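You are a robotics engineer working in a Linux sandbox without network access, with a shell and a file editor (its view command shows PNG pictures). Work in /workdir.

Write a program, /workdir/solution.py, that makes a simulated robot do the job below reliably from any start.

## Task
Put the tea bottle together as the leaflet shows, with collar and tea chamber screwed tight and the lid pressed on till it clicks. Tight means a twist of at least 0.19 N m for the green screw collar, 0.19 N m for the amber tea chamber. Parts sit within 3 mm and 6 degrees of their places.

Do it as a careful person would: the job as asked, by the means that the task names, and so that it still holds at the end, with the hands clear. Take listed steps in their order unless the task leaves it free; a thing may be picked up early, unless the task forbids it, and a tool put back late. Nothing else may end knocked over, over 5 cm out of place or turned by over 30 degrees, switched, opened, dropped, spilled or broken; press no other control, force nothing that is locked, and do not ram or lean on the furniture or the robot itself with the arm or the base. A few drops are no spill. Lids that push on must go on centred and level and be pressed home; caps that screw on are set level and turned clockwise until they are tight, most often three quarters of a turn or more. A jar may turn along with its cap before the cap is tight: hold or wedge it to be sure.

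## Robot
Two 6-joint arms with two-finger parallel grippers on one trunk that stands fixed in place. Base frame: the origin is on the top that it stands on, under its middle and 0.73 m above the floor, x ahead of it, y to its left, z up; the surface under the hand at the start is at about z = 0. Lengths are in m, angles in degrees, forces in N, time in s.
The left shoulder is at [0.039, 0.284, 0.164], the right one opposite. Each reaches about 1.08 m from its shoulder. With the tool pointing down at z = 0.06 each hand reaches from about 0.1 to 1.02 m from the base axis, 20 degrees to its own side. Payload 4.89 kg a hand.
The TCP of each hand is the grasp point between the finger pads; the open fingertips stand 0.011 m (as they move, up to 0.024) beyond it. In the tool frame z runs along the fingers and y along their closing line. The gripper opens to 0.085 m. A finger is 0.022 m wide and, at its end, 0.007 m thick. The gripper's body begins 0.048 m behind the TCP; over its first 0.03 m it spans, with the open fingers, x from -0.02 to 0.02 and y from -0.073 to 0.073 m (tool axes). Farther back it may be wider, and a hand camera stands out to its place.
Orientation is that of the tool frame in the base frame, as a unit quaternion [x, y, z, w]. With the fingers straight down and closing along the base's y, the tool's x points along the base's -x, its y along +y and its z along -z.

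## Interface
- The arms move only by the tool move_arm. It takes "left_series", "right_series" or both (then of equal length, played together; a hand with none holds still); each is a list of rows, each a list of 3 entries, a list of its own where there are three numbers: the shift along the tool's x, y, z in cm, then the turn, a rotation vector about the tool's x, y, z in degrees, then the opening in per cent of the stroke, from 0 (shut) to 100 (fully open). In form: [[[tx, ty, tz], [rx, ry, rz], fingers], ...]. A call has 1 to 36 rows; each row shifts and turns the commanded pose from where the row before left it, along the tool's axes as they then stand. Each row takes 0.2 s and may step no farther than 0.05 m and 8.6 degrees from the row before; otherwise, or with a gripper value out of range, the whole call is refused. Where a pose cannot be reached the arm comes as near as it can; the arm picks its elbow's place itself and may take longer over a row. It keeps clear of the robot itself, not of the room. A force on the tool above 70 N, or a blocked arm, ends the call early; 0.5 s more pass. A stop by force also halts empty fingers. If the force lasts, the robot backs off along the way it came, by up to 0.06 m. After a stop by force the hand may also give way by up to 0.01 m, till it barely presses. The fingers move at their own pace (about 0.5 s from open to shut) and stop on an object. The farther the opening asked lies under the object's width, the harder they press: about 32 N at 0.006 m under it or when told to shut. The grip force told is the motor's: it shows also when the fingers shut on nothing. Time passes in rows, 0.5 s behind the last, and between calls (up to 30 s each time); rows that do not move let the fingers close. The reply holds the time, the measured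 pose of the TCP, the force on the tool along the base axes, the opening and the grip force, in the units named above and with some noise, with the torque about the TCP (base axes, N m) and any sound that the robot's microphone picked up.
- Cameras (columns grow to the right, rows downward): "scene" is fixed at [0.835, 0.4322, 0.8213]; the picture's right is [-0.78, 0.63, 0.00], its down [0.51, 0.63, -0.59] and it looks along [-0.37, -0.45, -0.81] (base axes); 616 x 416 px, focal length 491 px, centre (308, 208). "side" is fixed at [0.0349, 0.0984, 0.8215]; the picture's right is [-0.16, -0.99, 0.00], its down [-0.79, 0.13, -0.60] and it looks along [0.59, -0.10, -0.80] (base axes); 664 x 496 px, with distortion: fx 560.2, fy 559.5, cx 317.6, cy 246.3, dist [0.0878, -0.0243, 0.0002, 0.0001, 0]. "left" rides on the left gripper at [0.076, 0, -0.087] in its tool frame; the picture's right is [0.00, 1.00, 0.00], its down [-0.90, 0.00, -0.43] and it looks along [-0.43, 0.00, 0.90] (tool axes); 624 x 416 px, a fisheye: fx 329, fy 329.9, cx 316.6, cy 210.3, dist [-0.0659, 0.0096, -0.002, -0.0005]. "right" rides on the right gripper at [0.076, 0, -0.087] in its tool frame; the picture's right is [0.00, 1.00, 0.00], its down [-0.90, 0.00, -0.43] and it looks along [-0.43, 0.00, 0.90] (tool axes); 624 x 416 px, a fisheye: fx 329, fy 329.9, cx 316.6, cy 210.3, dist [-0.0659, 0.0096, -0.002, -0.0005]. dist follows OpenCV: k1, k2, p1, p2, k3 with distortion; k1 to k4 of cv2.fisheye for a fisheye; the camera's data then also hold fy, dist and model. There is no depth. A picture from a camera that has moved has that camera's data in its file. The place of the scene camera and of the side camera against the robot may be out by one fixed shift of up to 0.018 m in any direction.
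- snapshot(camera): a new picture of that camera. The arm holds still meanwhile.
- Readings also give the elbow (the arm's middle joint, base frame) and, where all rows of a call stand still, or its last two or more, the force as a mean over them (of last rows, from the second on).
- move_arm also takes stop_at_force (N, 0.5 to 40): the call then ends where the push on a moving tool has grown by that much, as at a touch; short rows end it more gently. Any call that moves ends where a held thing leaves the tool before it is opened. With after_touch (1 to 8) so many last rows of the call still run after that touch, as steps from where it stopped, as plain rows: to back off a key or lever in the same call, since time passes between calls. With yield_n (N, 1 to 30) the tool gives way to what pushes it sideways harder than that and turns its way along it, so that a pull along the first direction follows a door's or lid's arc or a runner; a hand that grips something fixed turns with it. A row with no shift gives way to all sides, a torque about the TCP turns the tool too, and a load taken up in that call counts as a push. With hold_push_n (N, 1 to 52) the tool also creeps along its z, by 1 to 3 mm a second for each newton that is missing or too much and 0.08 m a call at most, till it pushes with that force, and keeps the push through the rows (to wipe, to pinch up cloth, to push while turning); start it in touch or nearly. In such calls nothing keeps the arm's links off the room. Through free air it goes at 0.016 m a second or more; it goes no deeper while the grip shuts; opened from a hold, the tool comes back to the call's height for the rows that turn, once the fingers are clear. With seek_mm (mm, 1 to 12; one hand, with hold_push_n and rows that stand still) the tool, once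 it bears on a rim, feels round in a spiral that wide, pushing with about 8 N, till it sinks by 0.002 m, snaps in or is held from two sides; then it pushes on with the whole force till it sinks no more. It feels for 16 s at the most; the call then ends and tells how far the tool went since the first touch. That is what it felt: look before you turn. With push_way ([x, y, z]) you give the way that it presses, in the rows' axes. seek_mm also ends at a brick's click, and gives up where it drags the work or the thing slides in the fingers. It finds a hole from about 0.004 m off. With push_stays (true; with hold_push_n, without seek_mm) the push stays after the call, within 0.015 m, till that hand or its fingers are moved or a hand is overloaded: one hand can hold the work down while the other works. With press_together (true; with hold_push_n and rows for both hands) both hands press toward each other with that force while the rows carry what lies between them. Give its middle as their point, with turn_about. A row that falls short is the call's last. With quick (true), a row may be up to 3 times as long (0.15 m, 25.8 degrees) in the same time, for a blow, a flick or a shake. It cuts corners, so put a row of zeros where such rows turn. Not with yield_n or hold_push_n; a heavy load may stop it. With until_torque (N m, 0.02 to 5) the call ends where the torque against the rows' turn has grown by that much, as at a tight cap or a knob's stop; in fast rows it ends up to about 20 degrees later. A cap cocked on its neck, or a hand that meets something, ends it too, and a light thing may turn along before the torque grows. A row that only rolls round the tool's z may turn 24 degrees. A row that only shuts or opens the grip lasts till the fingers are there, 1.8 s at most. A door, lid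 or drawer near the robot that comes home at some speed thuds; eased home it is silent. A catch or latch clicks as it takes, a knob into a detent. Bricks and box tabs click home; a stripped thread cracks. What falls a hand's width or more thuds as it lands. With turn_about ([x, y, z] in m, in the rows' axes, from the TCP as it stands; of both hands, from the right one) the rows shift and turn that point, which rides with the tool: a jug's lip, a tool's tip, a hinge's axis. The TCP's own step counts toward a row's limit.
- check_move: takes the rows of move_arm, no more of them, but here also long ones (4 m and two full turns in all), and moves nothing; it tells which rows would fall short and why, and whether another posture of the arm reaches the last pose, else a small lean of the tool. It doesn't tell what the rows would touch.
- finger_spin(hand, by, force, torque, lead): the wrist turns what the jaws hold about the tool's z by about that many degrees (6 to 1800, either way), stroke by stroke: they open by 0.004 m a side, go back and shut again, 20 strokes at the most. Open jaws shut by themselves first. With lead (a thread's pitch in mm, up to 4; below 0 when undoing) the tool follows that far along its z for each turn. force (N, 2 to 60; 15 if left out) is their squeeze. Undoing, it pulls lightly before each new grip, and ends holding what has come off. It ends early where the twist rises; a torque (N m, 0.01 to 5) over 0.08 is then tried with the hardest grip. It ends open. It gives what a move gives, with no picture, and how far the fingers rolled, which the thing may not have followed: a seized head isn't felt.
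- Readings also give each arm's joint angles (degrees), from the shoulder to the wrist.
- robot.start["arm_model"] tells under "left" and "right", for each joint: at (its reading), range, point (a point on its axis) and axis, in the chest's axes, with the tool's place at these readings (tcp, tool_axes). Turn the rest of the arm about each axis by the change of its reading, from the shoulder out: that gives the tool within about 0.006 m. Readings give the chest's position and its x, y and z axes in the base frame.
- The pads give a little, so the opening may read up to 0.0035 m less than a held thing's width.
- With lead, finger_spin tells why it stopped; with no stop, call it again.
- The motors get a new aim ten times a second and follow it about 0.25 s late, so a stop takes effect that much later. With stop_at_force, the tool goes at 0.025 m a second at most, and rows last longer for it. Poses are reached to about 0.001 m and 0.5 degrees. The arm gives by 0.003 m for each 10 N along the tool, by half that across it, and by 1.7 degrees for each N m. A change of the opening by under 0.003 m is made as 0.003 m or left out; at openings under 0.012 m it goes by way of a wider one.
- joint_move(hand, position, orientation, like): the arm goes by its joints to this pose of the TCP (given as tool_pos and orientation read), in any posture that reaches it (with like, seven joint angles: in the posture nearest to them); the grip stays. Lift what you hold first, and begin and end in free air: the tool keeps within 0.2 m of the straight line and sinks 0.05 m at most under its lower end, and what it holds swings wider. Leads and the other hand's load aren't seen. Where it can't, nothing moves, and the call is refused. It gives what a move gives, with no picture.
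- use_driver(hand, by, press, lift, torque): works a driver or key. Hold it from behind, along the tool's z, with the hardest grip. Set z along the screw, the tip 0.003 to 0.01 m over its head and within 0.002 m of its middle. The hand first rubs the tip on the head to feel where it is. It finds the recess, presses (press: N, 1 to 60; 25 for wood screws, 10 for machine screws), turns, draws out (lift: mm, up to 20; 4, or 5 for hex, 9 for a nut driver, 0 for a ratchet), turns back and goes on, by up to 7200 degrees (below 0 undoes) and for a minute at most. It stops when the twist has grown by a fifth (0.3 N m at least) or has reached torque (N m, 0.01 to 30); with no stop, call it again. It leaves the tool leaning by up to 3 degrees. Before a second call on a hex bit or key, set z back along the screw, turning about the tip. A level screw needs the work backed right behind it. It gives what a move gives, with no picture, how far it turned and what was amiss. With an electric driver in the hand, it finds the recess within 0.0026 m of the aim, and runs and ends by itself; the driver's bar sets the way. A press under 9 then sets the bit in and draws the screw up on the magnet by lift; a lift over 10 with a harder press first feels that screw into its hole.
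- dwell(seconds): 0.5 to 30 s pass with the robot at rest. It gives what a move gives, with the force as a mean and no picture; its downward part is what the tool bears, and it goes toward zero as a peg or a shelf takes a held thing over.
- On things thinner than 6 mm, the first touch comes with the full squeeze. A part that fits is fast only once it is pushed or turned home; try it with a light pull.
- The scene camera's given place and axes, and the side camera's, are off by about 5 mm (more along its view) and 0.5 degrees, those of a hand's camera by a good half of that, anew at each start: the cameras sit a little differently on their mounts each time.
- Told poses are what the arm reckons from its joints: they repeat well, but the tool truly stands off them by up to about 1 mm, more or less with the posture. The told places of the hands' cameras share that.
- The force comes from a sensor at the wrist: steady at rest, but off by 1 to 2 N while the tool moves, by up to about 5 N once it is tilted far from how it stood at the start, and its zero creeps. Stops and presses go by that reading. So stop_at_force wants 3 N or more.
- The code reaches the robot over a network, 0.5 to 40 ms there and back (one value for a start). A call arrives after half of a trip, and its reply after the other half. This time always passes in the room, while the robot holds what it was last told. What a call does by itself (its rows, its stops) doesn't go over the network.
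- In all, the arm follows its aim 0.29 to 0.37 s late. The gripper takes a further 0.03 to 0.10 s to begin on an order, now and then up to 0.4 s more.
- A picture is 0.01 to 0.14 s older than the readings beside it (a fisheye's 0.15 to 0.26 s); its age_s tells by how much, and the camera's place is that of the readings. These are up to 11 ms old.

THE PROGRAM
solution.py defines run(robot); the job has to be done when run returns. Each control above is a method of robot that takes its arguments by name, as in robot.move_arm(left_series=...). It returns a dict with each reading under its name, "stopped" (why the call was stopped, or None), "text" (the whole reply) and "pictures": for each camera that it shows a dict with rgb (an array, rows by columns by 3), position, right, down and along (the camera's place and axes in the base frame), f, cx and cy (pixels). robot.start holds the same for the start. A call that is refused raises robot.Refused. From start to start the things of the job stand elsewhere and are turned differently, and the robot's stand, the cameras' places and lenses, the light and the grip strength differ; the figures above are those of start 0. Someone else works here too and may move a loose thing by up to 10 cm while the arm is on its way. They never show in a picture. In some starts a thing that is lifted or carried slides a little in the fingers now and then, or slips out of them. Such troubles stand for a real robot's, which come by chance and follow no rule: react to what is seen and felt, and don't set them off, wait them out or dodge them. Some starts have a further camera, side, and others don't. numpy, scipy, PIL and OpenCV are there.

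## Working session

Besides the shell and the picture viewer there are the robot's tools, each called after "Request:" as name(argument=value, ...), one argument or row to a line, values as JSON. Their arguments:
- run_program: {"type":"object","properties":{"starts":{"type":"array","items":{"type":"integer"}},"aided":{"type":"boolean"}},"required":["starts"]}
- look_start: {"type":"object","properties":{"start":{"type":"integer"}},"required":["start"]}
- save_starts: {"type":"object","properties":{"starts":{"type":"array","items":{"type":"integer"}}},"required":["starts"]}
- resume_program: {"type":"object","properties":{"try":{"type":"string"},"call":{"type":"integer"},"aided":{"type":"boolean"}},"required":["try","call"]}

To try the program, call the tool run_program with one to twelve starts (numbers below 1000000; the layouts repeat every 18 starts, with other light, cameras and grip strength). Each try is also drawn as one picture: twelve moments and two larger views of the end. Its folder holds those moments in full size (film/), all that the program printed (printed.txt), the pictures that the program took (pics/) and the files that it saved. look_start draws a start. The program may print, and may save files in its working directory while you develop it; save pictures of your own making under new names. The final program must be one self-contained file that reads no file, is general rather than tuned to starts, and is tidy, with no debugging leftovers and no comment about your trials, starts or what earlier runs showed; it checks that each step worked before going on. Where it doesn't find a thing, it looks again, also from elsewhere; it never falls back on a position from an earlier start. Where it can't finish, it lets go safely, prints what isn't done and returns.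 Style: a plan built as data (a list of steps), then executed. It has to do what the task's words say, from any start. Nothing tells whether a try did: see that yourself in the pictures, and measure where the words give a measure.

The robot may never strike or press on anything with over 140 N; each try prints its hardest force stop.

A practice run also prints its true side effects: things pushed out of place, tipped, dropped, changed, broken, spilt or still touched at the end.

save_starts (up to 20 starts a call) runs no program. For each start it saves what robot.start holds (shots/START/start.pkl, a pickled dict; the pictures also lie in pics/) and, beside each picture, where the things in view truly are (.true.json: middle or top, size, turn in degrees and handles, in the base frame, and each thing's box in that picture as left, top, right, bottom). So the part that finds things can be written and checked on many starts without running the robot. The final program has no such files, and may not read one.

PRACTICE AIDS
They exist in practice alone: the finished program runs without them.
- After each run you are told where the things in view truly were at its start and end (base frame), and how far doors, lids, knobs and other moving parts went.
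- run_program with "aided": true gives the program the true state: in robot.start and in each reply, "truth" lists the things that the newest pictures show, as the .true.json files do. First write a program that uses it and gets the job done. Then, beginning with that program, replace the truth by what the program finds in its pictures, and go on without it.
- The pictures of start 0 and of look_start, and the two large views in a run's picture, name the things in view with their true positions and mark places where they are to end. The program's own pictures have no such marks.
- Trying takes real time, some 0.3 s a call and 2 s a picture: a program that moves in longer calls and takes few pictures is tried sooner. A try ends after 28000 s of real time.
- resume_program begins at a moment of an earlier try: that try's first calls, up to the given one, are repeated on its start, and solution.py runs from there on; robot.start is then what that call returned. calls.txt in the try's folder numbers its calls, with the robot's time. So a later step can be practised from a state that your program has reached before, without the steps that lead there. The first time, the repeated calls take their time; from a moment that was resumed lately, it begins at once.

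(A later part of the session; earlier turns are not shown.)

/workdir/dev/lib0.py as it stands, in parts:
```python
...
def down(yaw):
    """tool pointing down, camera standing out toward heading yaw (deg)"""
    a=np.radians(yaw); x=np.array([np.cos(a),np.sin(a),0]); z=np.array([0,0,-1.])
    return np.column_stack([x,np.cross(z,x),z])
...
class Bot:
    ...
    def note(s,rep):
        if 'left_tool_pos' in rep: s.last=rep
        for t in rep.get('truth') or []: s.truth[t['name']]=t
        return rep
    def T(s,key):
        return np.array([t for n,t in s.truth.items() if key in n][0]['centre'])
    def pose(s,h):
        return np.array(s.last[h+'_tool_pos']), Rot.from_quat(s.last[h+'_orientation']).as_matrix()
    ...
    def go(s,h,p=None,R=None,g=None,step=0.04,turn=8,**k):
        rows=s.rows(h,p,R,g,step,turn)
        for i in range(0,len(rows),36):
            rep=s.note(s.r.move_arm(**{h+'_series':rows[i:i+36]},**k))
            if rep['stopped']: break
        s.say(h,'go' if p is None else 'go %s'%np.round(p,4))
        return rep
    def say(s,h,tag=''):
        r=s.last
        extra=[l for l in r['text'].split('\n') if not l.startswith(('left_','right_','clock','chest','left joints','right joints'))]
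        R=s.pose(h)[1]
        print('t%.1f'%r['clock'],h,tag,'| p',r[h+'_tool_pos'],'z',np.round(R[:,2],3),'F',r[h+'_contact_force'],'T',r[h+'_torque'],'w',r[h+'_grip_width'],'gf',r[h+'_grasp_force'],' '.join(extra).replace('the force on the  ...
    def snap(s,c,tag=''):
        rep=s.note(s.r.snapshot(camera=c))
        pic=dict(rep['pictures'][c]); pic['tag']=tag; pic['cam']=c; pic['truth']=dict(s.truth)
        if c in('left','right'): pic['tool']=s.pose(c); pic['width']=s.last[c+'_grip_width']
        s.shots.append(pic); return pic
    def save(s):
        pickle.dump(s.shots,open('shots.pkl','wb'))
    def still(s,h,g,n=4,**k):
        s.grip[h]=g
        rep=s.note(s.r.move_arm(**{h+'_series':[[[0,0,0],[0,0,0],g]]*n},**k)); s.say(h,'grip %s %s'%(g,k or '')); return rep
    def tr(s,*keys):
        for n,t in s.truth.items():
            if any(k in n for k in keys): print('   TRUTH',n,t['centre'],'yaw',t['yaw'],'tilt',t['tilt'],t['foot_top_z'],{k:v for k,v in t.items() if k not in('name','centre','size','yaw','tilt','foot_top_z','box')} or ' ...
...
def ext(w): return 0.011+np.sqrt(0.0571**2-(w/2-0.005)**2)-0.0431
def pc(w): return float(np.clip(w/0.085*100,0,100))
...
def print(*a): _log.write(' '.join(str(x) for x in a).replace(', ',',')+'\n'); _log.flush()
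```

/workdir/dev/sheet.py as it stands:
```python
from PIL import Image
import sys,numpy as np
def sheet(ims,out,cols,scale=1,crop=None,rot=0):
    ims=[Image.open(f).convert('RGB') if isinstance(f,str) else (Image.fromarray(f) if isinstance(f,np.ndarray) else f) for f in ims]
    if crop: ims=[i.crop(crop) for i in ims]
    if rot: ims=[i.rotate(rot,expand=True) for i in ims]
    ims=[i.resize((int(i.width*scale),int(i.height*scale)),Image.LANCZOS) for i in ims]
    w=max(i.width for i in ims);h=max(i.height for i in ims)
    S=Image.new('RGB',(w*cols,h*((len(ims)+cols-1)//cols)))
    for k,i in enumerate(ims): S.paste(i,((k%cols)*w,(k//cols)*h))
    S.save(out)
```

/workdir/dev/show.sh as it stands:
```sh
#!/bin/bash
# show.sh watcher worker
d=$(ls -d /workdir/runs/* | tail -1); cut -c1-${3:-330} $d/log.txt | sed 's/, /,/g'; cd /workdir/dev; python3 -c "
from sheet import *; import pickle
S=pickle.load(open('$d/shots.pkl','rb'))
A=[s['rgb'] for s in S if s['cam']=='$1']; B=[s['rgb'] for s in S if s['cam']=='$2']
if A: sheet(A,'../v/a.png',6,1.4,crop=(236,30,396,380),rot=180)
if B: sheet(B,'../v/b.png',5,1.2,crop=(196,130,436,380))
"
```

Request:
run_program(
  starts=[6],
  aided=true,
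)

```text
start 6: the program ran to its end; ended at 79 s after 61 calls; force stops 0; side effects: tb collar is still touched; picture: runs/012_start6/film.png
truly, at the start (base frame, m): tea bottle body middle [0.47, -0.03, 0.063], turned 107.0 degrees; teal grip sleeve middle [0.457, -0.216, 0.034], turned 78.0 degrees; steel strainer basket middle [0.473, -0.142, 0.038], turned 78.0 degrees; orange seal ring middle [0.571, -0.163, 0.021], turned 78.0 degrees; steel sieve disc middle [0.58, 0.238, 0.022], turned 90.0 degrees; green screw collar middle [0.58, 0.162, 0.028], turned 90.0 degrees; amber tea chamber middle [0.48, 0.162, 0.037], turned 90.0 degrees; tea bottle lid middle [0.48, 0.238, 0.015], turned 90.0 degrees; grey tea bottle tray middle [0.514, -0.189, 0.012], turned 78.0 degrees; cream tea bottle tray middle [0.53, 0.2, 0.007], turned 90.0 degrees
truly, at the end (base frame, m): tea bottle body middle [0.472, -0.03, 0.063], turned 103.0 degrees; teal grip sleeve middle [0.457, -0.216, 0.034], turned 78.0 degrees; steel strainer basket middle [0.472, -0.031, 0.107], turned 163.0 degrees; orange seal ring middle [0.571, -0.163, 0.021], turned 78.0 degrees; steel sieve disc middle [0.58, 0.238, 0.022], turned 90.0 degrees; green screw collar middle [0.472, -0.03, 0.139], turned 10.0 degrees; amber tea chamber middle [0.48, 0.162, 0.037], turned 90.0 degrees; tea bottle lid middle [0.48, 0.238, 0.015], turned 90.0 degrees; grey tea bottle tray middle [0.514, -0.189, 0.012], turned 78.0 degrees; tea bottle leaflet middle [0.227, 0.1, 0.133], turned 74.0 degrees; cream tea bottle tray middle [0.53, 0.2, 0.007], turned 90.0 degrees; yellow t-shirt middle [0.317, -0.535, 0.011], its own corners (two of the hem, then the upper outer ends) [[0.207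, -0.563, 0.013], [0.208, -0.487, 0.008], [0.287, -0.469, 0.009], [0.288, -0.598, 0.011]], the middle of its top edge [0.205, -0.54, 0.009], 28% lying open
```

```bash
cd /workdir; dev/show.sh right left 420 | sed -n '/SMALL/,$p' | sed 's/tea bottle //; s/green screw //'
```

```text
SMALL
   (0.02,0,0) [0.4693,-0.0304,0.1999] [-0.002,1.0,0.001,-0.001]
   (0.02,0,0) [0.4693,-0.0304,0.2] [-0.002,1.0,0.001,-0.001]
   (0.02,0,0) [0.4693,-0.0304,0.2] [-0.002,1.0,0.001,-0.001]
   (0.02,0,0) [0.4693,-0.0304,0.2] [-0.002,1.0,0.001,-0.001]
   (0.02,0,0) [0.4693,-0.0304,0.1999] [-0.002,1.0,0.001,-0.001]
   (-0.02,0,0) [0.4693,-0.0304,0.1999] [-0.002,1.0,0.001,-0.001]
   (-0.02,0,0) [0.4693,-0.0304,0.1999] [-0.002,1.0,0.001,-0.001]
   (-0.02,0,0) [0.4693,-0.0304,0.1999] [-0.002,1.0,0.001,-0.001]
   (-0.02,0,0) [0.4693,-0.0304,0.1999] [-0.002,1.0,0.001,-0.001]
   (-0.02,0,0) [0.4693,-0.0304,0.1999] [-0.002,1.0,0.001,-0.001]
   (0,0.02,0) [0.4693,-0.0304,0.1999] [-0.002,1.0,0.001,-0.001]
   (0,0.02,0) [0.4693,-0.0304,0.2] [-0.002,1.0,0.001,-0.001]
   (0,0.02,0) [0.4698,-0.0299,0.1999] [-0.002,1.0,0.002,0.0]
   (0,0.02,0) [0.4699,-0.0296,0.1998] [-0.002,1.0,0.001,-0.001]
   (0,0.02,0) [0.4699,-0.0296,0.1998] [-0.002,1.0,0.001,-0.001]
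   (0,-0.02,0) [0.4699,-0.0296,0.1998] [-0.002,1.0,0.001,-0.001]
   (0,-0.02,0) [0.4699,-0.0296,0.1998] [-0.002,1.0,0.001,-0.001]
   (0,-0.02,0) [0.4699,-0.0296,0.1998] [-0.002,1.0,0.001,-0.001]
   (0,-0.02,0) [0.4691,-0.0302,0.1998] [-0.002,1.0,0.001,-0.001]
   (0,-0.02,0) [0.4691,-0.0302,0.1999] [-0.002,1.0,0.001,-0.001]
   (0,0,0) [0.4691,-0.0302,0.1999] [-0.002,1.0,0.001,-0.001]
   (0,0,0) [0.4691,-0.0302,0.1999] [-0.002,1.0,0.001,-0.001]
   (0,0,1) [0.4691,-0.0303,0.1906] [-0.002,1.0,0.001,-0.001]
   (0,0,-1) [0.4695,-0.0303,0.1997] [-0.002,1.0,0.002,0.0]
   (0,0,1) [0.4692,-0.0301,0.1905] [-0.002,1.0,0.001,-0.001]
   (0,0,-1) [0.4694,-0.0304,0.1996] [-0.002,1.0,0.002,0.0]
   (0,0,5) [0.4694,-0.0301,0.15] [-0.002,1.0,0.001,-0.001]
   (0,0,-5) [0.4694,-0.0305,0.1997] [-0.002,1.0,0.002,0.0]
t44.2 right go [ 0.47 -0.23  0.25] | p [0.4688,-0.2297,0.2506] z [ 0.004  0.002 -1.   ] F [-0.4,0.4,0.3] T [-0.09,-0.05,0.01] w 0.0504 gf 0.1 
t47.2 right go [ 0.4285 -0.144   0.25  ] | p [0.4286,-0.1445,0.2501] z [ 0.281  0.767 -0.577] F [0.2,1.4,-2.9] T [0.18,-0.16,-0.02] w 0.0504 gf 0.0 
t48.3 right go [ 0.4285 -0.144   0.1917] | p [0.4284,-0.1439,0.1918] z [ 0.281  0.769 -0.575] F [0.3,1.8,-1.7] T [0.0,-0.09,-0.02] w 0.0504 gf 0.1 
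COLLAR
t51.4 left go [0.58  0.162 0.12 ] | p [0.5801,0.1621,0.1206] z [-0.001 -0.004 -1.   ] F [-0.2,-0.8,0.2] T [0.11,-0.03,0.0] w 0.0683 gf 0.1 
t52.7 left go [0.58  0.162 0.038] | p [0.58,0.1624,0.038] z [ 0.004  0.001 -1.   ] F [0.5,0.0,0.6] T [-0.01,0.06,0.01] w 0.0683 gf 0.0 
t54.5 left grip 54.11764705882353  | p [0.58,0.1623,0.038] z [ 0.004  0.001 -1.   ] F [0.7,-0.7,0.2] T [0.09,0.08,0.01] w 0.0521 gf 23.0 
t56.0 left go [0.58  0.162 0.18 ] | p [0.5801,0.1621,0.1797] z [-0.004  0.001 -1.   ] F [-0.1,-0.7,-0.9] T [0.1,-0.01,0.0] w 0.0521 gf 22.2 
t59.1 left go [ 0.47 -0.03  0.18] | p [0.4691,-0.0299,0.179] z [-0.002  0.004 -1.   ] F [0.2,-0.4,-0.7] T [0.06,0.05,-0.01] w 0.0521 gf 21.8 
t61.6 left go [ 0.47 -0.03  0.18] | p [0.4705,-0.03,0.1801] z [ 0.002  0.001 -1.   ] F [-0.2,-0.7,-0.2] T [0.1,-0.02,0.01] w 0.0521 gf 22.5 
   TRUTH body [0.47,-0.03,0.063] yaw 107.0 tilt 0 [0.0,0.125] 
   TRUTH collar [0.471,-0.03,0.17] yaw -110.0 tilt 0 [0.148,0.191] 
left joints allow a turn about the tool's z of: [280.0,-70.0]
t63.8 left go [ 0.47 -0.03  0.12] | p [0.4707,-0.0299,0.1526] z [-0.001  0.002 -1.   ] F [0.3,-0.2,1.4] T [0.11,0.05,-0.01] w 0.0521 gf 22.9 stopped in row 8 (left hand): TOUCH
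   TRUTH body [0.471,-0.03,0.063] yaw 107.0 tilt 0 [0.0,0.125] 
   TRUTH collar [0.471,-0.03,0.142] yaw -110.0 tilt 0 [0.121,0.163] 
t65.4 left turn | p [0.4709,-0.0306,0.1521] z [ 0.  0. -1.] F [-2.7,2.5,14.7] T [0.11,0.12,0.04] w 0.0521 gf 23.0 
   TRUTH body [0.471,-0.031,0.063] yaw 105.0 tilt 0 [0.0,0.125] 
   TRUTH collar [0.471,-0.031,0.142] yaw -134.0 tilt 0 [0.121,0.163] 
t66.9 left turn | p [0.4709,-0.0305,0.1518] z [ 0.  0. -1.] F [-2.8,1.7,14.7] T [0.21,0.09,0.05] w 0.0521 gf 23.1 
   TRUTH body [0.471,-0.031,0.063] yaw 105.0 tilt 0 [0.0,0.125] 
   TRUTH collar [0.471,-0.031,0.141] yaw -158.0 tilt 0 [0.12,0.163] 
t68.4 left turn | p [0.471,-0.0304,0.1516] z [ 0.  0. -1.] F [-3.2,1.9,14.3] T [0.17,0.05,0.04] w 0.0521 gf 23.2 
   TRUTH body [0.471,-0.031,0.063] yaw 104.0 tilt 0 [0.0,0.125] 
   TRUTH collar [0.471,-0.031,0.141] yaw 178.0 tilt 0 [0.12,0.162] 
t69.9 left turn | p [0.4711,-0.0302,0.1514] z [ 0.002 -0.    -1.   ] F [-2.2,2.4,14.7] T [0.13,0.15,0.05] w 0.0521 gf 22.7 
   TRUTH body [0.471,-0.03,0.063] yaw 104.0 tilt 0 [0.0,0.125] 
   TRUTH collar [0.471,-0.03,0.141] yaw 154.0 tilt 0 [0.12,0.162] 
t71.4 left turn | p [0.4712,-0.0299,0.1511] z [ 0.003 -0.003 -1.   ] F [-2.4,2.3,13.5] T [0.13,0.14,0.05] w 0.0521 gf 23.1 
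   TRUTH body [0.471,-0.03,0.063] yaw 104.0 tilt 0 [0.0,0.125] 
   TRUTH collar [0.471,-0.03,0.141] yaw 130.0 tilt 0 [0.12,0.162] 
t72.9 left turn | p [0.4714,-0.0298,0.1509] z [ 0.002 -0.007 -1.   ] F [-2.9,2.1,14.4] T [0.15,0.07,0.04] w 0.0521 gf 22.7 
   TRUTH body [0.472,-0.03,0.063] yaw 103.0 tilt 0 [0.0,0.125] 
   TRUTH collar [0.472,-0.03,0.14] yaw 106.0 tilt 0 [0.119,0.161] 
t74.4 left turn | p [0.4715,-0.0299,0.1504] z [ 0.002 -0.009 -1.   ] F [-2.8,2.2,14.2] T [0.12,0.02,0.05] w 0.0521 gf 22.8 
   TRUTH body [0.472,-0.03,0.063] yaw 103.0 tilt 0 [0.0,0.125] 
   TRUTH collar [0.472,-0.03,0.14] yaw 82.0 tilt 0 [0.119,0.161] 
t75.9 left turn | p [0.4715,-0.03,0.15] z [ 0.004 -0.007 -1.   ] F [0.3,-1.7,13.9] T [0.26,0.09,0.04] w 0.0521 gf 22.9 
   TRUTH body [0.472,-0.03,0.063] yaw 103.0 tilt 0 [0.0,0.125] 
   TRUTH collar [0.472,-0.03,0.14] yaw 58.0 tilt 0 [0.119,0.161] 
t77.4 left turn | p [0.4716,-0.03,0.1498] z [ 0.002 -0.008 -1.   ] F [0.0,-0.8,13.6] T [0.16,0.11,0.04] w 0.0521 gf 22.5 
   TRUTH body [0.472,-0.03,0.063] yaw 103.0 tilt 0 [0.0,0.125] 
   TRUTH collar [0.472,-0.03,0.14] yaw 34.0 tilt 0 [0.119,0.161] 
t78.9 left turn | p [0.4715,-0.0301,0.1495] z [ 0.007 -0.005 -1.   ] F [-0.1,-0.1,13.6] T [-0.03,0.0,0.04] w 0.0521 gf 23.0 
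   TRUTH body [0.472,-0.03,0.063] yaw 103.0 tilt 0 [0.0,0.125] 
   TRUTH collar [0.472,-0.03,0.139] yaw 10.0 tilt 0 [0.118,0.16] 
```

View /workdir/v/a.png

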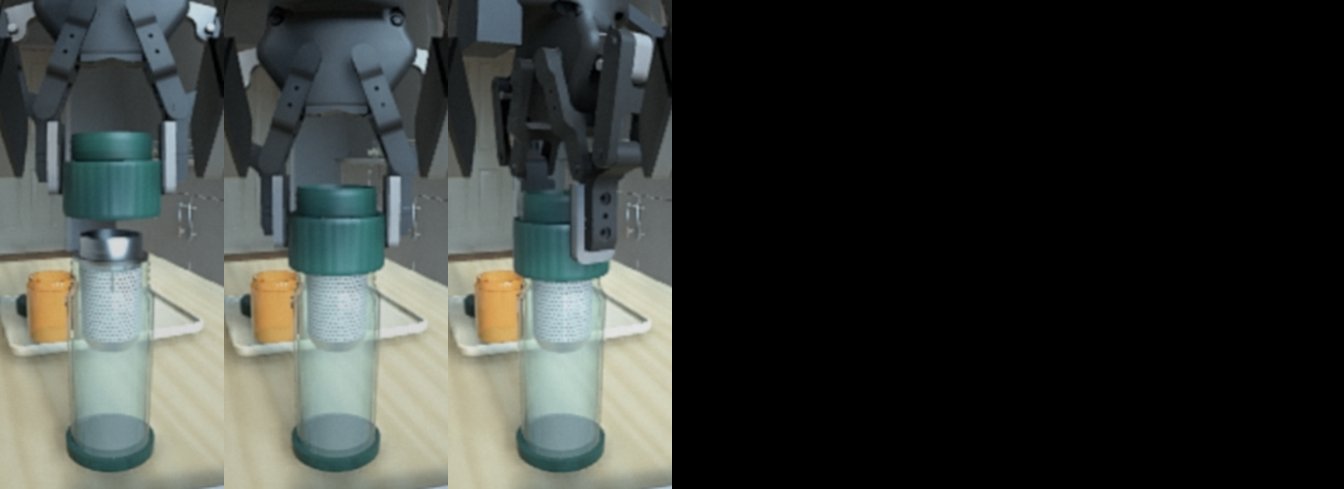

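```bash
cd /workdir; cat > dev/e8.py <<'E'
def roll(b,h,deg,**k):
    n=int(np.ceil(abs(deg)/k.pop('step',20)))
    b.note(b.r.move_arm(**{h+'_series':[[[0,0,0],[0,0,deg/n],b.grip[h]]]*n},**k)); b.say(h,'roll %d'%deg)
def screw(b,C,key,w,push=20):
    for stroke in range(4):
        b.still(C,pc(w+0.012)); j=b.last['left_joint angles'][6]
        print(b.last['text'].split('\n')[-3])
        room=b.last["left joints allow a turn about the tool's z of"]
        roll(b,C,room[1]+15); b.still(C,pc(w-0.010))
        for k in range(13):
            roll(b,C,24,step=4,hold_push_n=push,until_torque=0.3); b.tr(key,'body')
            if b.last['stopped'] or abs(b.last['left_torque'][2])>0.3: return
def run(robot):
    b=Bot(robot)
    G,C='right','left'
    b.grip={G:pc(0.05),C:pc(0.046)}
    b.snap('scene'); b.snap(G)
    screw(b,C,'collar',0.052)
    b.snap(G)
    b.still(C,pc(0.068)); b.go(C,b.pose(C)[0]+[0,0,0.06]); b.go(C,None,down(180)); b.snap(C); b.snap(G); b.tr('collar','body')
    print('DISC')
    b.go(C,[0.55,0.2,0.22],down(180)); b.snap(C)
    p=b.T('disc'); R=down(180)
    b.go(C,[p[0],p[1],0.12],R,g=pc(0.03)); p=b.T('disc')
    b.go(C,[p[0],p[1],0.024+ext(0.01)],R)
    b.still(C,0); b.snap(C)
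    b.go(C,[p[0],p[1],0.23],R); body=b.T('collar')
    b.go(C,[body[0],body[1],0.215],R); b.snap(G); b.snap(C); b.tr('disc','collar')
    b.go(C,[body[0],body[1],0.17],R,stop_at_force=4,step=0.005); b.snap(G); b.tr('disc','collar')
    b.still(C,pc(0.02)); b.go(C,b.pose(C)[0]+[0,0,0.05]); b.snap(G); b.snap(C); b.tr('disc','collar')
    print('CHAMBER')
    p=b.T('chamber'); R=down(90)
    b.go(C,[p[0],p[1],0.23],R,g=pc(0.068)); p=b.T('chamber')
    b.go(C,[p[0],p[1],0.038+ext(0.052)],R)
    b.still(C,pc(0.046)); b.snap(C)
    b.go(C,[p[0],p[1],0.25],R); R=down(-90-20); body=b.T('collar')
    b.go(C,[body[0],body[1],0.25],down(180))
    b.go(C,[body[0],body[1],0.24],R); b.snap(G); b.snap(C); b.tr('chamber','collar')
    b.go(C,[body[0],body[1],0.18],R,stop_at_force=5,step=0.005); b.snap(G); b.tr('chamber','collar')
    for k in range(5):
        roll(b,C,48,step=8,hold_push_n=20,until_torque=0.3); b.tr('chamber','body')
    b.save()
E
cat dev/lib0.py dev/e8.py > solution.py
```

```text
(no output)
```

Request:
resume_program(
  try="012_start6",
  call=61,
  aided=true,
)

```text
start 6: the program ran to its end; ended at 207 s after 79 calls; force stops 0; side effects: tb chamber is still touched; picture: runs/013_start6/film.png
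truly, at the start (base frame, m): tea bottle body middle [0.47, -0.03, 0.063], turned 107.0 degrees; teal grip sleeve middle [0.457, -0.216, 0.034], turned 78.0 degrees; steel strainer basket middle [0.473, -0.142, 0.038], turned 78.0 degrees; orange seal ring middle [0.571, -0.163, 0.021], turned 78.0 degrees; steel sieve disc middle [0.58, 0.238, 0.022], turned 90.0 degrees; green screw collar middle [0.58, 0.162, 0.028], turned 90.0 degrees; amber tea chamber middle [0.48, 0.162, 0.037], turned 90.0 degrees; tea bottle lid middle [0.48, 0.238, 0.015], turned 90.0 degrees; grey tea bottle tray middle [0.514, -0.189, 0.012], turned 78.0 degrees; cream tea bottle tray middle [0.53, 0.2, 0.007], turned 90.0 degrees
truly, at the end (base frame, m): tea bottle body middle [0.47, -0.032, 0.063], turned -139.0 degrees; teal grip sleeve middle [0.457, -0.216, 0.034], turned 78.0 degrees; steel strainer basket middle [0.471, -0.032, 0.107], turned -79.0 degrees; orange seal ring middle [0.571, -0.163, 0.021], turned 78.0 degrees; steel sieve disc middle [0.47, -0.032, 0.156], turned 79.0 degrees; green screw collar middle [0.47, -0.032, 0.134], turned 4.0 degrees; amber tea chamber middle [0.469, -0.033, 0.177], turned 10.0 degrees; tea bottle lid middle [0.48, 0.238, 0.015], turned 90.0 degrees; grey tea bottle tray middle [0.514, -0.189, 0.012], turned 78.0 degrees; tea bottle leaflet middle [0.227, 0.1, 0.133], turned 74.0 degrees; cream tea bottle tray middle [0.53, 0.2, 0.007], turned 90.0 degrees; yellow t-shirt middle [0.317, -0.535, 0.011], its own corners (two of the hem, then the upper outer ends) [[0.207, -0.563, 0.013], [0.208, -0.487, 0.008], [0.287, -0.469, 0.009], [0.288, -0.598, 0.011]], the middle of its top edge [0.205, -0.54, 0.009], 28% lying open
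```

```bash
cd /workdir; dev/show.sh right left 420 | sed 's/tea bottle //; s/green screw //; s/amber tea //; s/steel sieve //; s/ z \[[^]]*\]//; s/TRUTH //' | awk '/^   /{printf "%s", substr($0,3,200); next}{printf "\n%s",$0}' | sed 's/ tilt 0//g'
```

```text
t81.1 left grip 75.29411764705883  | p [0.4715,-0.03,0.1495] F [-0.2,-0.6,0.1] T [0.09,-0.02,0.01] w 0.0644 gf 0.0 
left joints allow a turn about the tool's z of: [40.0,-310.0]
t84.8 left roll -295 | p [0.4709,-0.0294,0.1428] F [0.4,-0.5,0.5] T [0.07,0.06,-0.01] w 0.0644 gf 0.1 
t86.5 left grip 49.41176470588234  | p [0.4709,-0.0293,0.1431] F [0.1,0.4,1.6] T [0.07,0.05,-0.01] w 0.0515 gf 33.0 
t88.4 left roll 24 | p [0.4723,-0.0297,0.1429] F [1.4,1.8,18.1] T [0.19,0.21,0.05] w 0.0515 gf 33.2  body [0.473,-0.031,0.063] yaw 100.0 [0.0,0.125]  collar [0.472,-0.031,0.139] yaw -14.0 [0.118,0.16] 
t90.3 left roll 24 | p [0.4728,-0.0298,0.1426] F [0.6,2.1,20.5] T [0.23,0.26,0.03] w 0.0515 gf 33.3  body [0.473,-0.031,0.063] yaw 100.0 [0.0,0.125]  collar [0.473,-0.031,0.139] yaw -38.0 [0.118,0.16] 
t92.2 left roll 24 | p [0.4728,-0.0303,0.1421] F [1.9,-0.2,20.2] T [0.21,0.19,0.06] w 0.0515 gf 33.1  body [0.473,-0.031,0.063] yaw 99.0 [0.0,0.125]  collar [0.472,-0.031,0.139] yaw -62.0 [0.118,0.16] 
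t94.2 left roll 24 | p [0.4724,-0.0308,0.1419] F [2.5,-0.9,19.9] T [0.24,0.23,0.04] w 0.0515 gf 33.4  body [0.472,-0.032,0.063] yaw 98.0 [0.0,0.125]  collar [0.472,-0.032,0.138] yaw -86.0 [0.117,0.16] 
t96.1 left roll 24 | p [0.4729,-0.0318,0.1418] F [1.4,-4.5,21.4] T [0.3,0.2,0.05] w 0.0515 gf 33.3  body [0.472,-0.032,0.063] yaw 97.0 [0.0,0.125]  collar [0.472,-0.032,0.138] yaw -110.0 [0.117,0.159] 
t98.0 left roll 24 | p [0.4724,-0.0322,0.1416] F [1.4,-3.8,18.7] T [0.11,0.04,0.05] w 0.0515 gf 33.7  body [0.472,-0.032,0.063] yaw 96.0 [0.0,0.125]  collar [0.472,-0.032,0.138] yaw -134.0 [0.117,0.159] 
t99.9 left roll 24 | p [0.4721,-0.0326,0.1412] F [0.1,-4.6,19.7] T [0.02,0.09,0.05] w 0.0515 gf 33.5  body [0.472,-0.032,0.063] yaw 96.0 [0.0,0.125]  collar [0.472,-0.032,0.138] yaw -158.0 [0.117,0.159] 
t101.8 left roll 24 | p [0.4716,-0.0324,0.1408] F [0.4,-6.0,19.1] T [-0.03,0.27,0.05] w 0.0515 gf 33.0  body [0.472,-0.032,0.063] yaw 96.0 [0.0,0.125]  collar [0.471,-0.032,0.137] yaw 178.0 [0.116,0.159] 
t103.7 left roll 24 | p [0.4715,-0.0327,0.1404] F [-1.6,-4.1,19.0] T [-0.13,0.14,0.04] w 0.0515 gf 33.6  body [0.472,-0.032,0.063] yaw 96.0 [0.0,0.125]  collar [0.472,-0.032,0.137] yaw 154.0 [0.116,0.158] 
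t105.6 left roll 24 | p [0.4712,-0.0327,0.1399] F [-4.1,-4.5,19.5] T [-0.17,0.22,0.04] w 0.0515 gf 33.0  body [0.472,-0.032,0.063] yaw 96.0 [0.0,0.125]  collar [0.472,-0.032,0.137] yaw 131.0 [0.116,0.158] 
t107.6 left roll 24 | p [0.471,-0.0324,0.1396] F [-2.4,-4.0,18.3] T [0.1,0.02,0.05] w 0.0515 gf 33.2  body [0.472,-0.032,0.063] yaw 96.0 [0.0,0.125]  collar [0.472,-0.032,0.137] yaw 107.0 [0.116,0.158] 
t109.5 left roll 24 | p [0.4708,-0.0318,0.1396] F [-2.7,-3.7,19.8] T [0.26,0.14,0.04] w 0.0515 gf 33.4  body [0.472,-0.032,0.063] yaw 96.0 [0.0,0.125]  collar [0.472,-0.032,0.136] yaw 83.0 [0.115,0.157] 
t111.4 left roll 24 | p [0.4708,-0.0316,0.1393] F [-4.7,-1.0,20.5] T [0.24,0.19,0.04] w 0.0515 gf 33.1  body [0.472,-0.032,0.063] yaw 96.0 [0.0,0.125]  collar [0.472,-0.032,0.136] yaw 59.0 [0.115,0.157] 
t114.0 left grip 75.29411764705883  | p [0.4708,-0.0316,0.1393] F [-0.1,-0.7,0.7] T [0.09,-0.01,0.0] w 0.0636 gf 0.1 
left joints allow a turn about the tool's z of: [20.0,-320.0]
t117.9 left roll -305 | p [0.4703,-0.03,0.1299] F [0.0,-1.1,0.2] T [0.16,0.01,0.0] w 0.0636 gf 0.1 
t119.6 left grip 49.41176470588234  | p [0.4704,-0.0299,0.1302] F [0.3,-1.0,1.0] T [0.24,-0.05,0.01] w 0.0521 gf 34.8 
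t121.5 left roll 24 | p [0.4717,-0.0299,0.1299] F [-1.1,0.8,20.2] T [0.09,0.04,0.03] w 0.0521 gf 34.8  body [0.472,-0.032,0.063] yaw 94.0 [0.0,0.125]  collar [0.472,-0.032,0.136] yaw 35.0 [0.115,0.157] 
t123.4 left roll 24 | p [0.4725,-0.0302,0.1295] F [1.3,3.0,19.0] T [0.09,0.12,0.06] w 0.0521 gf 34.3  body [0.472,-0.032,0.063] yaw 94.0 [0.0,0.125]  collar [0.472,-0.032,0.135] yaw 11.0 [0.114,0.157] 
t125.3 left roll 24 | p [0.473,-0.0312,0.1294] F [3.6,-0.7,18.9] T [0.1,0.11,0.04] w 0.0521 gf 34.4  body [0.472,-0.033,0.063] yaw 93.0 [0.0,0.125]  collar [0.472,-0.033,0.135] yaw -13.0 [0.114,0.156] 
t127.5 left roll 24 | p [0.4727,-0.0317,0.1293] F [2.0,-3.6,18.6] T [0.04,-0.01,0.04] w 0.0521 gf 34.2  body [0.471,-0.033,0.063] yaw 92.0 tilt 1 [0.0,0.126]  collar [0.471,-0.033,0.135] yaw -37.0 tilt 1 [0.114,0.156] 
t129.4 left roll 24 | p [0.4725,-0.0318,0.1292] F [1.6,-4.5,21.3] T [-0.06,0.18,0.05] w 0.0521 gf 34.5  body [0.471,-0.033,0.063] yaw 91.0 tilt 1 [0.0,0.126]  collar [0.471,-0.032,0.135] yaw -61.0 tilt 1 [0.114,0.156] 
t131.3 left roll 24 | p [0.4721,-0.0321,0.129] F [-0.1,-4.7,19.0] T [-0.22,0.08,0.04] w 0.0521 gf 34.6  body [0.471,-0.032,0.063] yaw 91.0 tilt 1 [0.0,0.126]  collar [0.47,-0.031,0.135] yaw -85.0 tilt 1 [0.113,0.157] 
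t133.2 left roll 24 | p [0.4709,-0.0327,0.1288] F [-3.0,-6.5,19.7] T [-0.1,0.28,0.1] w 0.0521 gf 35.0  body [0.47,-0.032,0.063] yaw 87.0 tilt 1 [0.0,0.126]  collar [0.47,-0.031,0.135] yaw -109.0 tilt 1 [0.113,0.156] 
t135.1 left roll 24 | p [0.4705,-0.0295,0.1284] F [-4.8,4.5,19.8] T [0.28,0.34,-0.02] w 0.0521 gf 34.6  body [0.469,-0.027,0.063] yaw 64.0 tilt 1 [0.0,0.126]  collar [0.47,-0.028,0.135] yaw -133.0 tilt 1 [0.113,0.156] 
t137.0 left roll 24 | p [0.4732,-0.0323,0.1284] F [4.0,-5.7,19.0] T [-0.07,-0.02,0.07] w 0.0521 gf 34.2  body [0.474,-0.031,0.063] yaw 41.0 tilt 1 [0.0,0.126]  collar [0.474,-0.03,0.135] yaw -157.0 tilt 1 [0.113,0.156] 
t138.9 left roll 24 | p [0.4714,-0.0302,0.128] F [0.2,-0.4,17.6] T [0.24,0.22,0.21] w 0.0521 gf 34.6  body [0.473,-0.029,0.063] yaw 19.0 [0.0,0.125]  collar [0.473,-0.029,0.134] yaw 179.0 [0.113,0.155] 
t140.9 left roll 24 | p [0.4709,-0.0303,0.1278] F [-3.3,1.0,20.8] T [0.2,0.14,0.27] w 0.0521 gf 34.6  body [0.473,-0.029,0.063] yaw -1.0 [0.0,0.125]  collar [0.473,-0.029,0.134] yaw 155.0 [0.113,0.155] 
t142.8 left roll 24 | p [0.4715,-0.0309,0.1277] F [-1.6,-1.0,19.9] T [0.39,0.13,0.25] w 0.0521 gf 34.8  body [0.474,-0.031,0.063] yaw -24.0 [0.0,0.125]  collar [0.474,-0.031,0.134] yaw 132.0 [0.113,0.155] 
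t145.1 left roll 24 | p [0.4717,-0.0308,0.1275] F [-1.9,1.3,20.0] T [0.06,-0.07,0.27] w 0.0521 gf 34.3  body [0.474,-0.032,0.063] yaw -38.0 [0.0,0.125]  collar [0.474,-0.032,0.134] yaw 108.0 [0.113,0.155] 
t147.2 left grip 75.29411764705883  | p [0.4717,-0.0308,0.1275] F [-0.6,-0.4,0.6] T [0.06,-0.08,-0.01] w 0.0647 gf 0.1 
left joints allow a turn about the tool's z of: [10.0,-330.0]
t151.1 left roll -315 | p [0.4707,-0.0304,0.1185] F [-0.8,-1.3,1.0] T [0.19,-0.11,-0.01] w 0.0647 gf 0.1 
t153.0 left grip 49.41176470588234  | p [0.4709,-0.0301,0.1196] F [0.5,0.2,3.4] T [0.06,0.07,0.0] w 0.0501 gf 38.5 
t155.3 left roll 24 | p [0.4716,-0.0307,0.1188] F [-1.6,0.2,19.8] T [0.06,0.26,0.25] w 0.0501 gf 38.4  body [0.472,-0.034,0.063] yaw -62.0 [0.0,0.125]  collar [0.472,-0.034,0.134] yaw 84.0 [0.113,0.155] 
t157.2 left roll 24 | p [0.4711,-0.031,0.1187] F [-3.8,-1.7,20.9] T [0.01,0.13,0.15] w 0.0501 gf 38.4  body [0.471,-0.034,0.063] yaw -84.0 [0.0,0.125]  collar [0.471,-0.034,0.134] yaw 60.0 [0.113,0.155] 
t159.1 left roll 24 | p [0.4708,-0.0307,0.1188] F [-4.8,1.8,18.7] T [0.2,-0.1,0.05] w 0.0501 gf 38.1  body [0.469,-0.033,0.063] yaw -108.0 [0.0,0.125]  collar [0.469,-0.033,0.134] yaw 36.0 [0.113,0.155] 
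t161.7 left roll 24 | p [0.4713,-0.0307,0.1189] F [-0.3,-0.9,2.2] T [0.15,-0.05,0.0] w 0.0501 gf 38.5 stopped in row 6 (left hand): the torque grew by the amount asked; the commanded pose is now the measured one body [0.469,-0.032,0.063] yaw -131.0 [0.0,0.125]  collar [0.469,-0.032,0.134] yaw 12.0 [0.113,0.155] 
t163.4 left grip 80.0  | p [0.4713,-0.0307,0.1188] F [-0.2,-0.7,0.8] T [0.1,-0.02,-0.01] w 0.068 gf 0.0 
t164.5 left go [ 0.4713 -0.0307  0.1788] | p [0.4716,-0.0307,0.1786] F [-0.5,-0.8,0.0] T [0.12,-0.06,-0.01] w 0.068 gf 0.0 
t166.1 left go | p [0.4716,-0.0308,0.1787] F [0.0,-0.3,0.5] T [0.06,0.0,-0.02] w 0.068 gf 0.2  body [0.469,-0.032,0.063] yaw -131.0 [0.0,0.125]  collar [0.469,-0.032,0.134] yaw 12.0 [0.113,0.155] 
DISC
t168.2 left go [0.55 0.2  0.22] | p [0.5507,0.1997,0.2204] F [-0.4,-0.9,0.3] T [0.13,-0.06,-0.02] w 0.068 gf 0.0 
t169.5 left go [0.58  0.238 0.12 ] | p [0.5804,0.2376,0.1196] F [-0.7,-0.5,1.0] T [0.07,-0.09,0.0] w 0.03 gf 0.1 
t170.6 left go [0.58  0.238 0.049] | p [0.5795,0.239,0.0493] F [-0.5,-0.2,0.4] T [0.03,-0.06,-0.01] w 0.03 gf 0.0 
t172.3 left grip 0  | p [0.5795,0.239,0.0492] F [-0.5,-0.3,0.4] T [0.04,-0.06,0.0] w 0.012 gf 38.5 
t174.1 left go [0.58  0.238 0.23 ] | p [0.5799,0.2383,0.2301] F [-0.2,-0.6,0.3] T [0.1,-0.01,-0.01] w 0.012 gf 39.0 
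t176.3 left go [ 0.469 -0.032  0.215] | p [0.4678,-0.0324,0.2148] F [-0.2,-0.6,0.0] T [0.08,-0.01,0.0] w 0.012 gf 38.6  disc [0.469,-0.033,0.188] yaw 90.0 [0.172,0.203]  collar [0.469,-0.032,0.134] yaw 12.0 [0.113,0.155] 
t178.7 left go [ 0.469 -0.032  0.17 ] | p [0.4687,-0.0319,0.183] F [-1.5,0.2,1.4] T [0.05,-0.17,-0.02] w 0.012 gf 38.5 stopped in row 9 (left hand): TOUCH disc [0.469,-0.032,0.156] yaw 90.0 [0.141,0.172]  collar [0.469,-0.032,0.134] yaw 12.0 [0.113,0.155] 
t180.2 left grip 23.52941176470588  | p [0.4686,-0.0319,0.1831] F [-1.1,-0.4,0.5] T [0.05,-0.16,-0.01] w 0.0204 gf 0.0 
t181.3 left go [ 0.4686 -0.0319  0.2331] | p [0.4688,-0.0322,0.2333] F [-1.0,-0.7,-0.2] T [0.1,-0.13,-0.01] w 0.0204 gf 0.1  disc [0.469,-0.032,0.156] yaw 90.0 [0.141,0.172]  collar [0.469,-0.032,0.134] yaw 12.0 [0.113,0.155] 
CHAMBER
t184.4 left go [0.48  0.162 0.23 ] | p [0.4796,0.162,0.2303] F [-0.8,-0.8,-0.1] T [0.13,-0.11,-0.02] w 0.0689 gf 0.1 
t186.1 left go [0.48  0.162 0.059] | p [0.4794,0.1632,0.0591] F [-0.6,-0.5,0.1] T [0.08,-0.08,0.0] w 0.0689 gf 0.1 
t187.8 left grip 54.11764705882353  | p [0.4793,0.1633,0.0591] F [-0.5,-0.4,0.1] T [0.07,-0.06,0.0] w 0.0521 gf 22.7 
t189.6 left go [0.48  0.162 0.25 ] | p [0.4804,0.1611,0.2499] F [-0.2,-0.8,-0.1] T [0.12,-0.04,-0.01] w 0.0521 gf 22.6 
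t192.7 left go [ 0.469 -0.032  0.25 ] | p [0.4688,-0.032,0.2497] F [-0.4,-0.2,0.6] T [0.02,-0.04,-0.01] w 0.0521 gf 22.8 
t195.3 left go [ 0.469 -0.032  0.24 ] | p [0.4689,-0.032,0.2393] F [-0.6,-1.6,0.6] T [0.23,-0.08,-0.01] w 0.0521 gf 22.8  collar [0.469,-0.032,0.134] yaw 12.0 [0.113,0.155]  chamber [0.469,-0.031,0.216] yaw -110.0 [0.186,0.247] 
t197.9 left go [ 0.469 -0.032  0.18 ] | p [0.469,-0.0322,0.2022] F [-0.7,-0.1,1.5] T [-0.01,-0.04,0.0] w 0.0521 gf 22.7 stopped in row 10 (left hand): TOUCH collar [0.469,-0.032,0.134] yaw 12.0 [0.113,0.155]  chamber [0.469,-0.032,0.179] yaw -110.0 [0.149,0.21] 
t199.8 left roll 48 | p [0.469,-0.0326,0.2012] F [-3.5,1.8,20.0] T [0.13,-0.02,0.05] w 0.0521 gf 23.5  body [0.469,-0.032,0.063] yaw -133.0 tilt 1 [0.0,0.126]  chamber [0.47,-0.032,0.179] yaw -158.0 tilt 1 [0.148,0.209] 
t201.7 left roll 48 | p [0.4693,-0.0322,0.2004] F [-1.6,1.6,19.8] T [0.1,-0.08,0.05] w 0.0521 gf 23.6  body [0.469,-0.032,0.063] yaw -135.0 tilt 1 [0.0,0.126]  chamber [0.47,-0.033,0.178] yaw 154.0 tilt 1 [0.148,0.209] 
t203.6 left roll 48 | p [0.4695,-0.0323,0.1995] F [-0.8,2.5,19.8] T [0.11,0.02,0.03] w 0.0521 gf 23.2  body [0.47,-0.032,0.063] yaw -136.0 tilt 1 [0.0,0.126]  chamber [0.47,-0.033,0.178] yaw 106.0 tilt 1 [0.147,0.208] 
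t205.5 left roll 48 | p [0.4698,-0.0325,0.1988] F [0.4,1.9,19.5] T [0.06,-0.05,0.03] w 0.0521 gf 22.7  body [0.47,-0.032,0.063] yaw -138.0 tilt 1 [0.0,0.126]  chamber [0.469,-0.033,0.177] yaw 58.0 tilt 1 [0.147,0.208] 
t207.4 left roll 48 | p [0.4703,-0.0324,0.198] F [2.1,0.3,18.6] T [0.18,-0.08,0.05] w 0.0521 gf 23.0  body [0.47,-0.032,0.063] yaw -139.0 tilt 1 [0.0,0.126]  chamber [0.469,-0.033,0.177] yaw 10.0 tilt 1 [0.146,0.207] 
```

View /workdir/v/a.png

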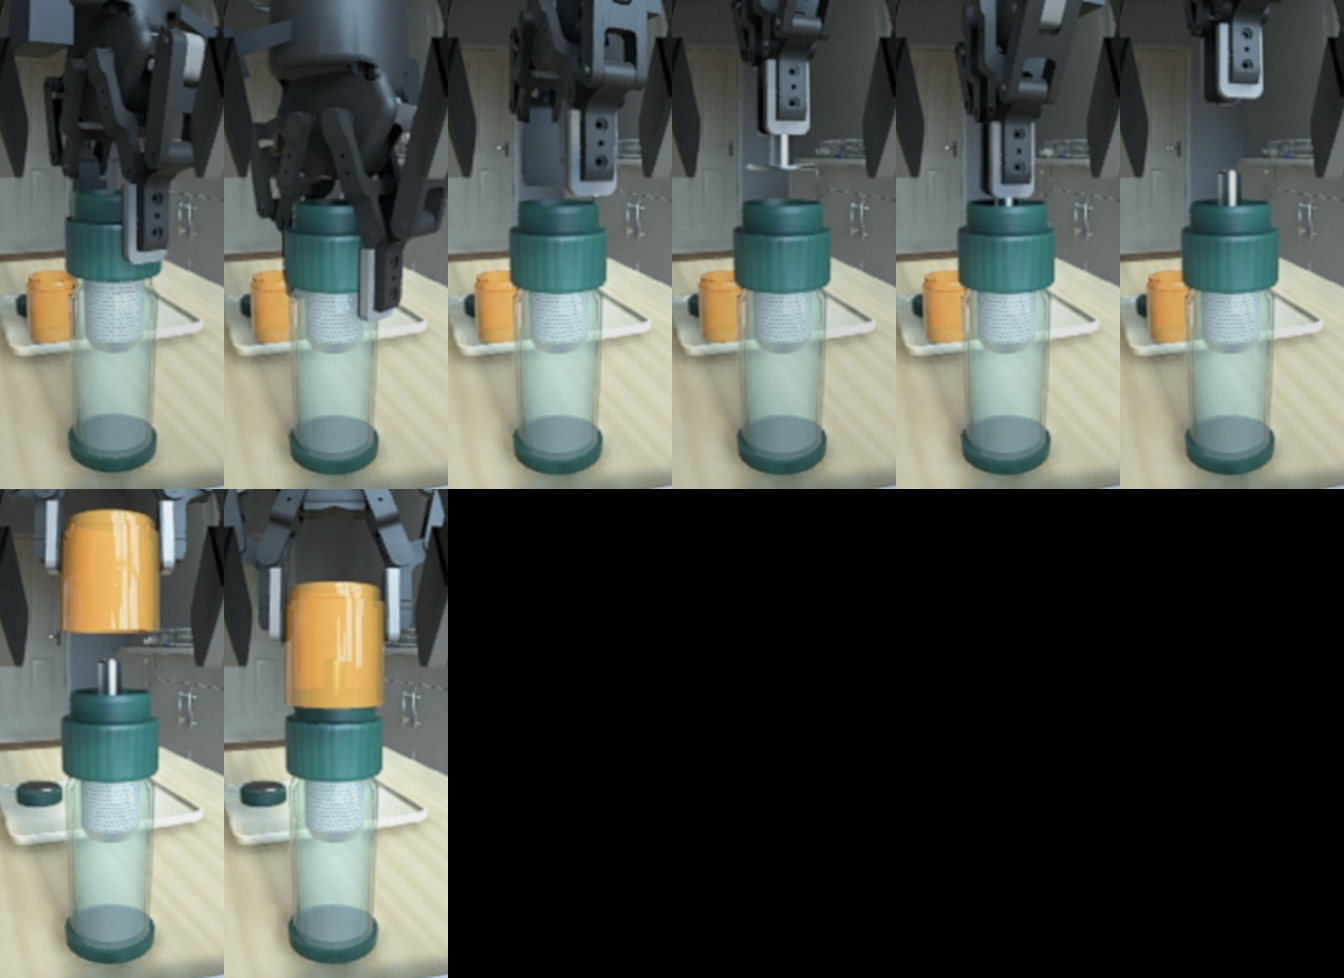

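```bash
cd /workdir; tail -3 runs/013_start6/calls.txt; cat > dev/fmt.sh <<'E'
#!/bin/bash
sed 's/tea bottle //; s/green screw //; s/amber tea //; s/steel sieve //; s/ z \[[^]]*\]//; s/TRUTH //; s/; the commanded pose is now the measured one//' | awk '/^   /{printf "%s", substr($0,3,200); next}{printf "\n%s",$0}' | sed 's/ tilt 0//g'
E
chmod +x dev/fmt.sh; cat > dev/e9.py <<'E'
def roll(b,h,deg,**k):
    n=int(np.ceil(abs(deg)/k.pop('step',20)))
    b.note(b.r.move_arm(**{h+'_series':[[[0,0,0],[0,0,deg/n],b.grip[h]]]*n},**k)); b.say(h,'roll %d'%deg)
def run(robot):
    b=Bot(robot)
    G,C='right','left'
    b.grip={G:pc(0.05),C:pc(0.046)}
    b.snap('scene'); b.snap(G)
    def regrip(z):
        b.still(C,pc(0.064)); p=b.pose(C)[0]; p[2]=z
        b.go(C,p+[0,0,0.008]); b.go(C,p)
        roll(b,C,b.last["left joints allow a turn about the tool's z of"][1]+15); b.still(C,0)
    regrip(0.196)
    for k in range(3): roll(b,C,100,step=12,hold_push_n=15,until_torque=0.1); b.tr('chamber','body')
    regrip(0.192)
    for k in range(3):
        roll(b,C,100,step=12,hold_push_n=15,until_torque=0.1); b.tr('chamber','body')
        if b.last['stopped']: break
    regrip(0.190)
    b.still(C,0,n=10,hold_push_n=42)
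    for k in range(10):
        roll(b,C,6,step=2,hold_push_n=42); b.tr('chamber','collar','body')
        if abs(b.last['left_torque'][2])>0.45: break
    b.still(C,pc(0.068)); b.go(C,b.pose(C)[0]+[0,0,0.07]); b.go(C,None,down(180)); b.snap(G)
    print('LID')
    b.go(C,[0.5,0.2,0.26],down(180)); b.snap(C)
    p=b.T('lid'); R=down(180+90)
    b.go(C,[p[0],p[1],0.12],R,g=pc(0.068)); p=b.T('lid')
    b.go(C,[p[0],p[1],0.010+ext(0.054)],R)
    b.still(C,pc(0.046)); b.snap(C)
    b.go(C,[p[0],p[1],0.25],R); body=b.T('chamber'); R=down(180)
    b.go(C,[body[0],body[1],0.24],R); b.snap(G); b.snap(C); b.tr('lid','chamber')
    b.go(C,[body[0],body[1],0.2],R,stop_at_force=4,step=0.005); b.snap(G); b.tr('lid','chamber')
    for f in (10,20,30,45):
        b.still(C,b.grip[C],n=10,hold_push_n=f); b.tr('lid','chamber')
    b.snap(G)
    b.still(C,pc(0.07)); b.go(C,b.pose(C)[0]+[0,0,0.07]); b.snap(G); b.snap(C); b.tr('lid','chamber')
    b.save()
E
cat dev/lib0.py dev/e9.py > solution.py
```

```text
138 203.6 s move_arm
139 205.5 s move_arm
140 207.4 s move_arm
```

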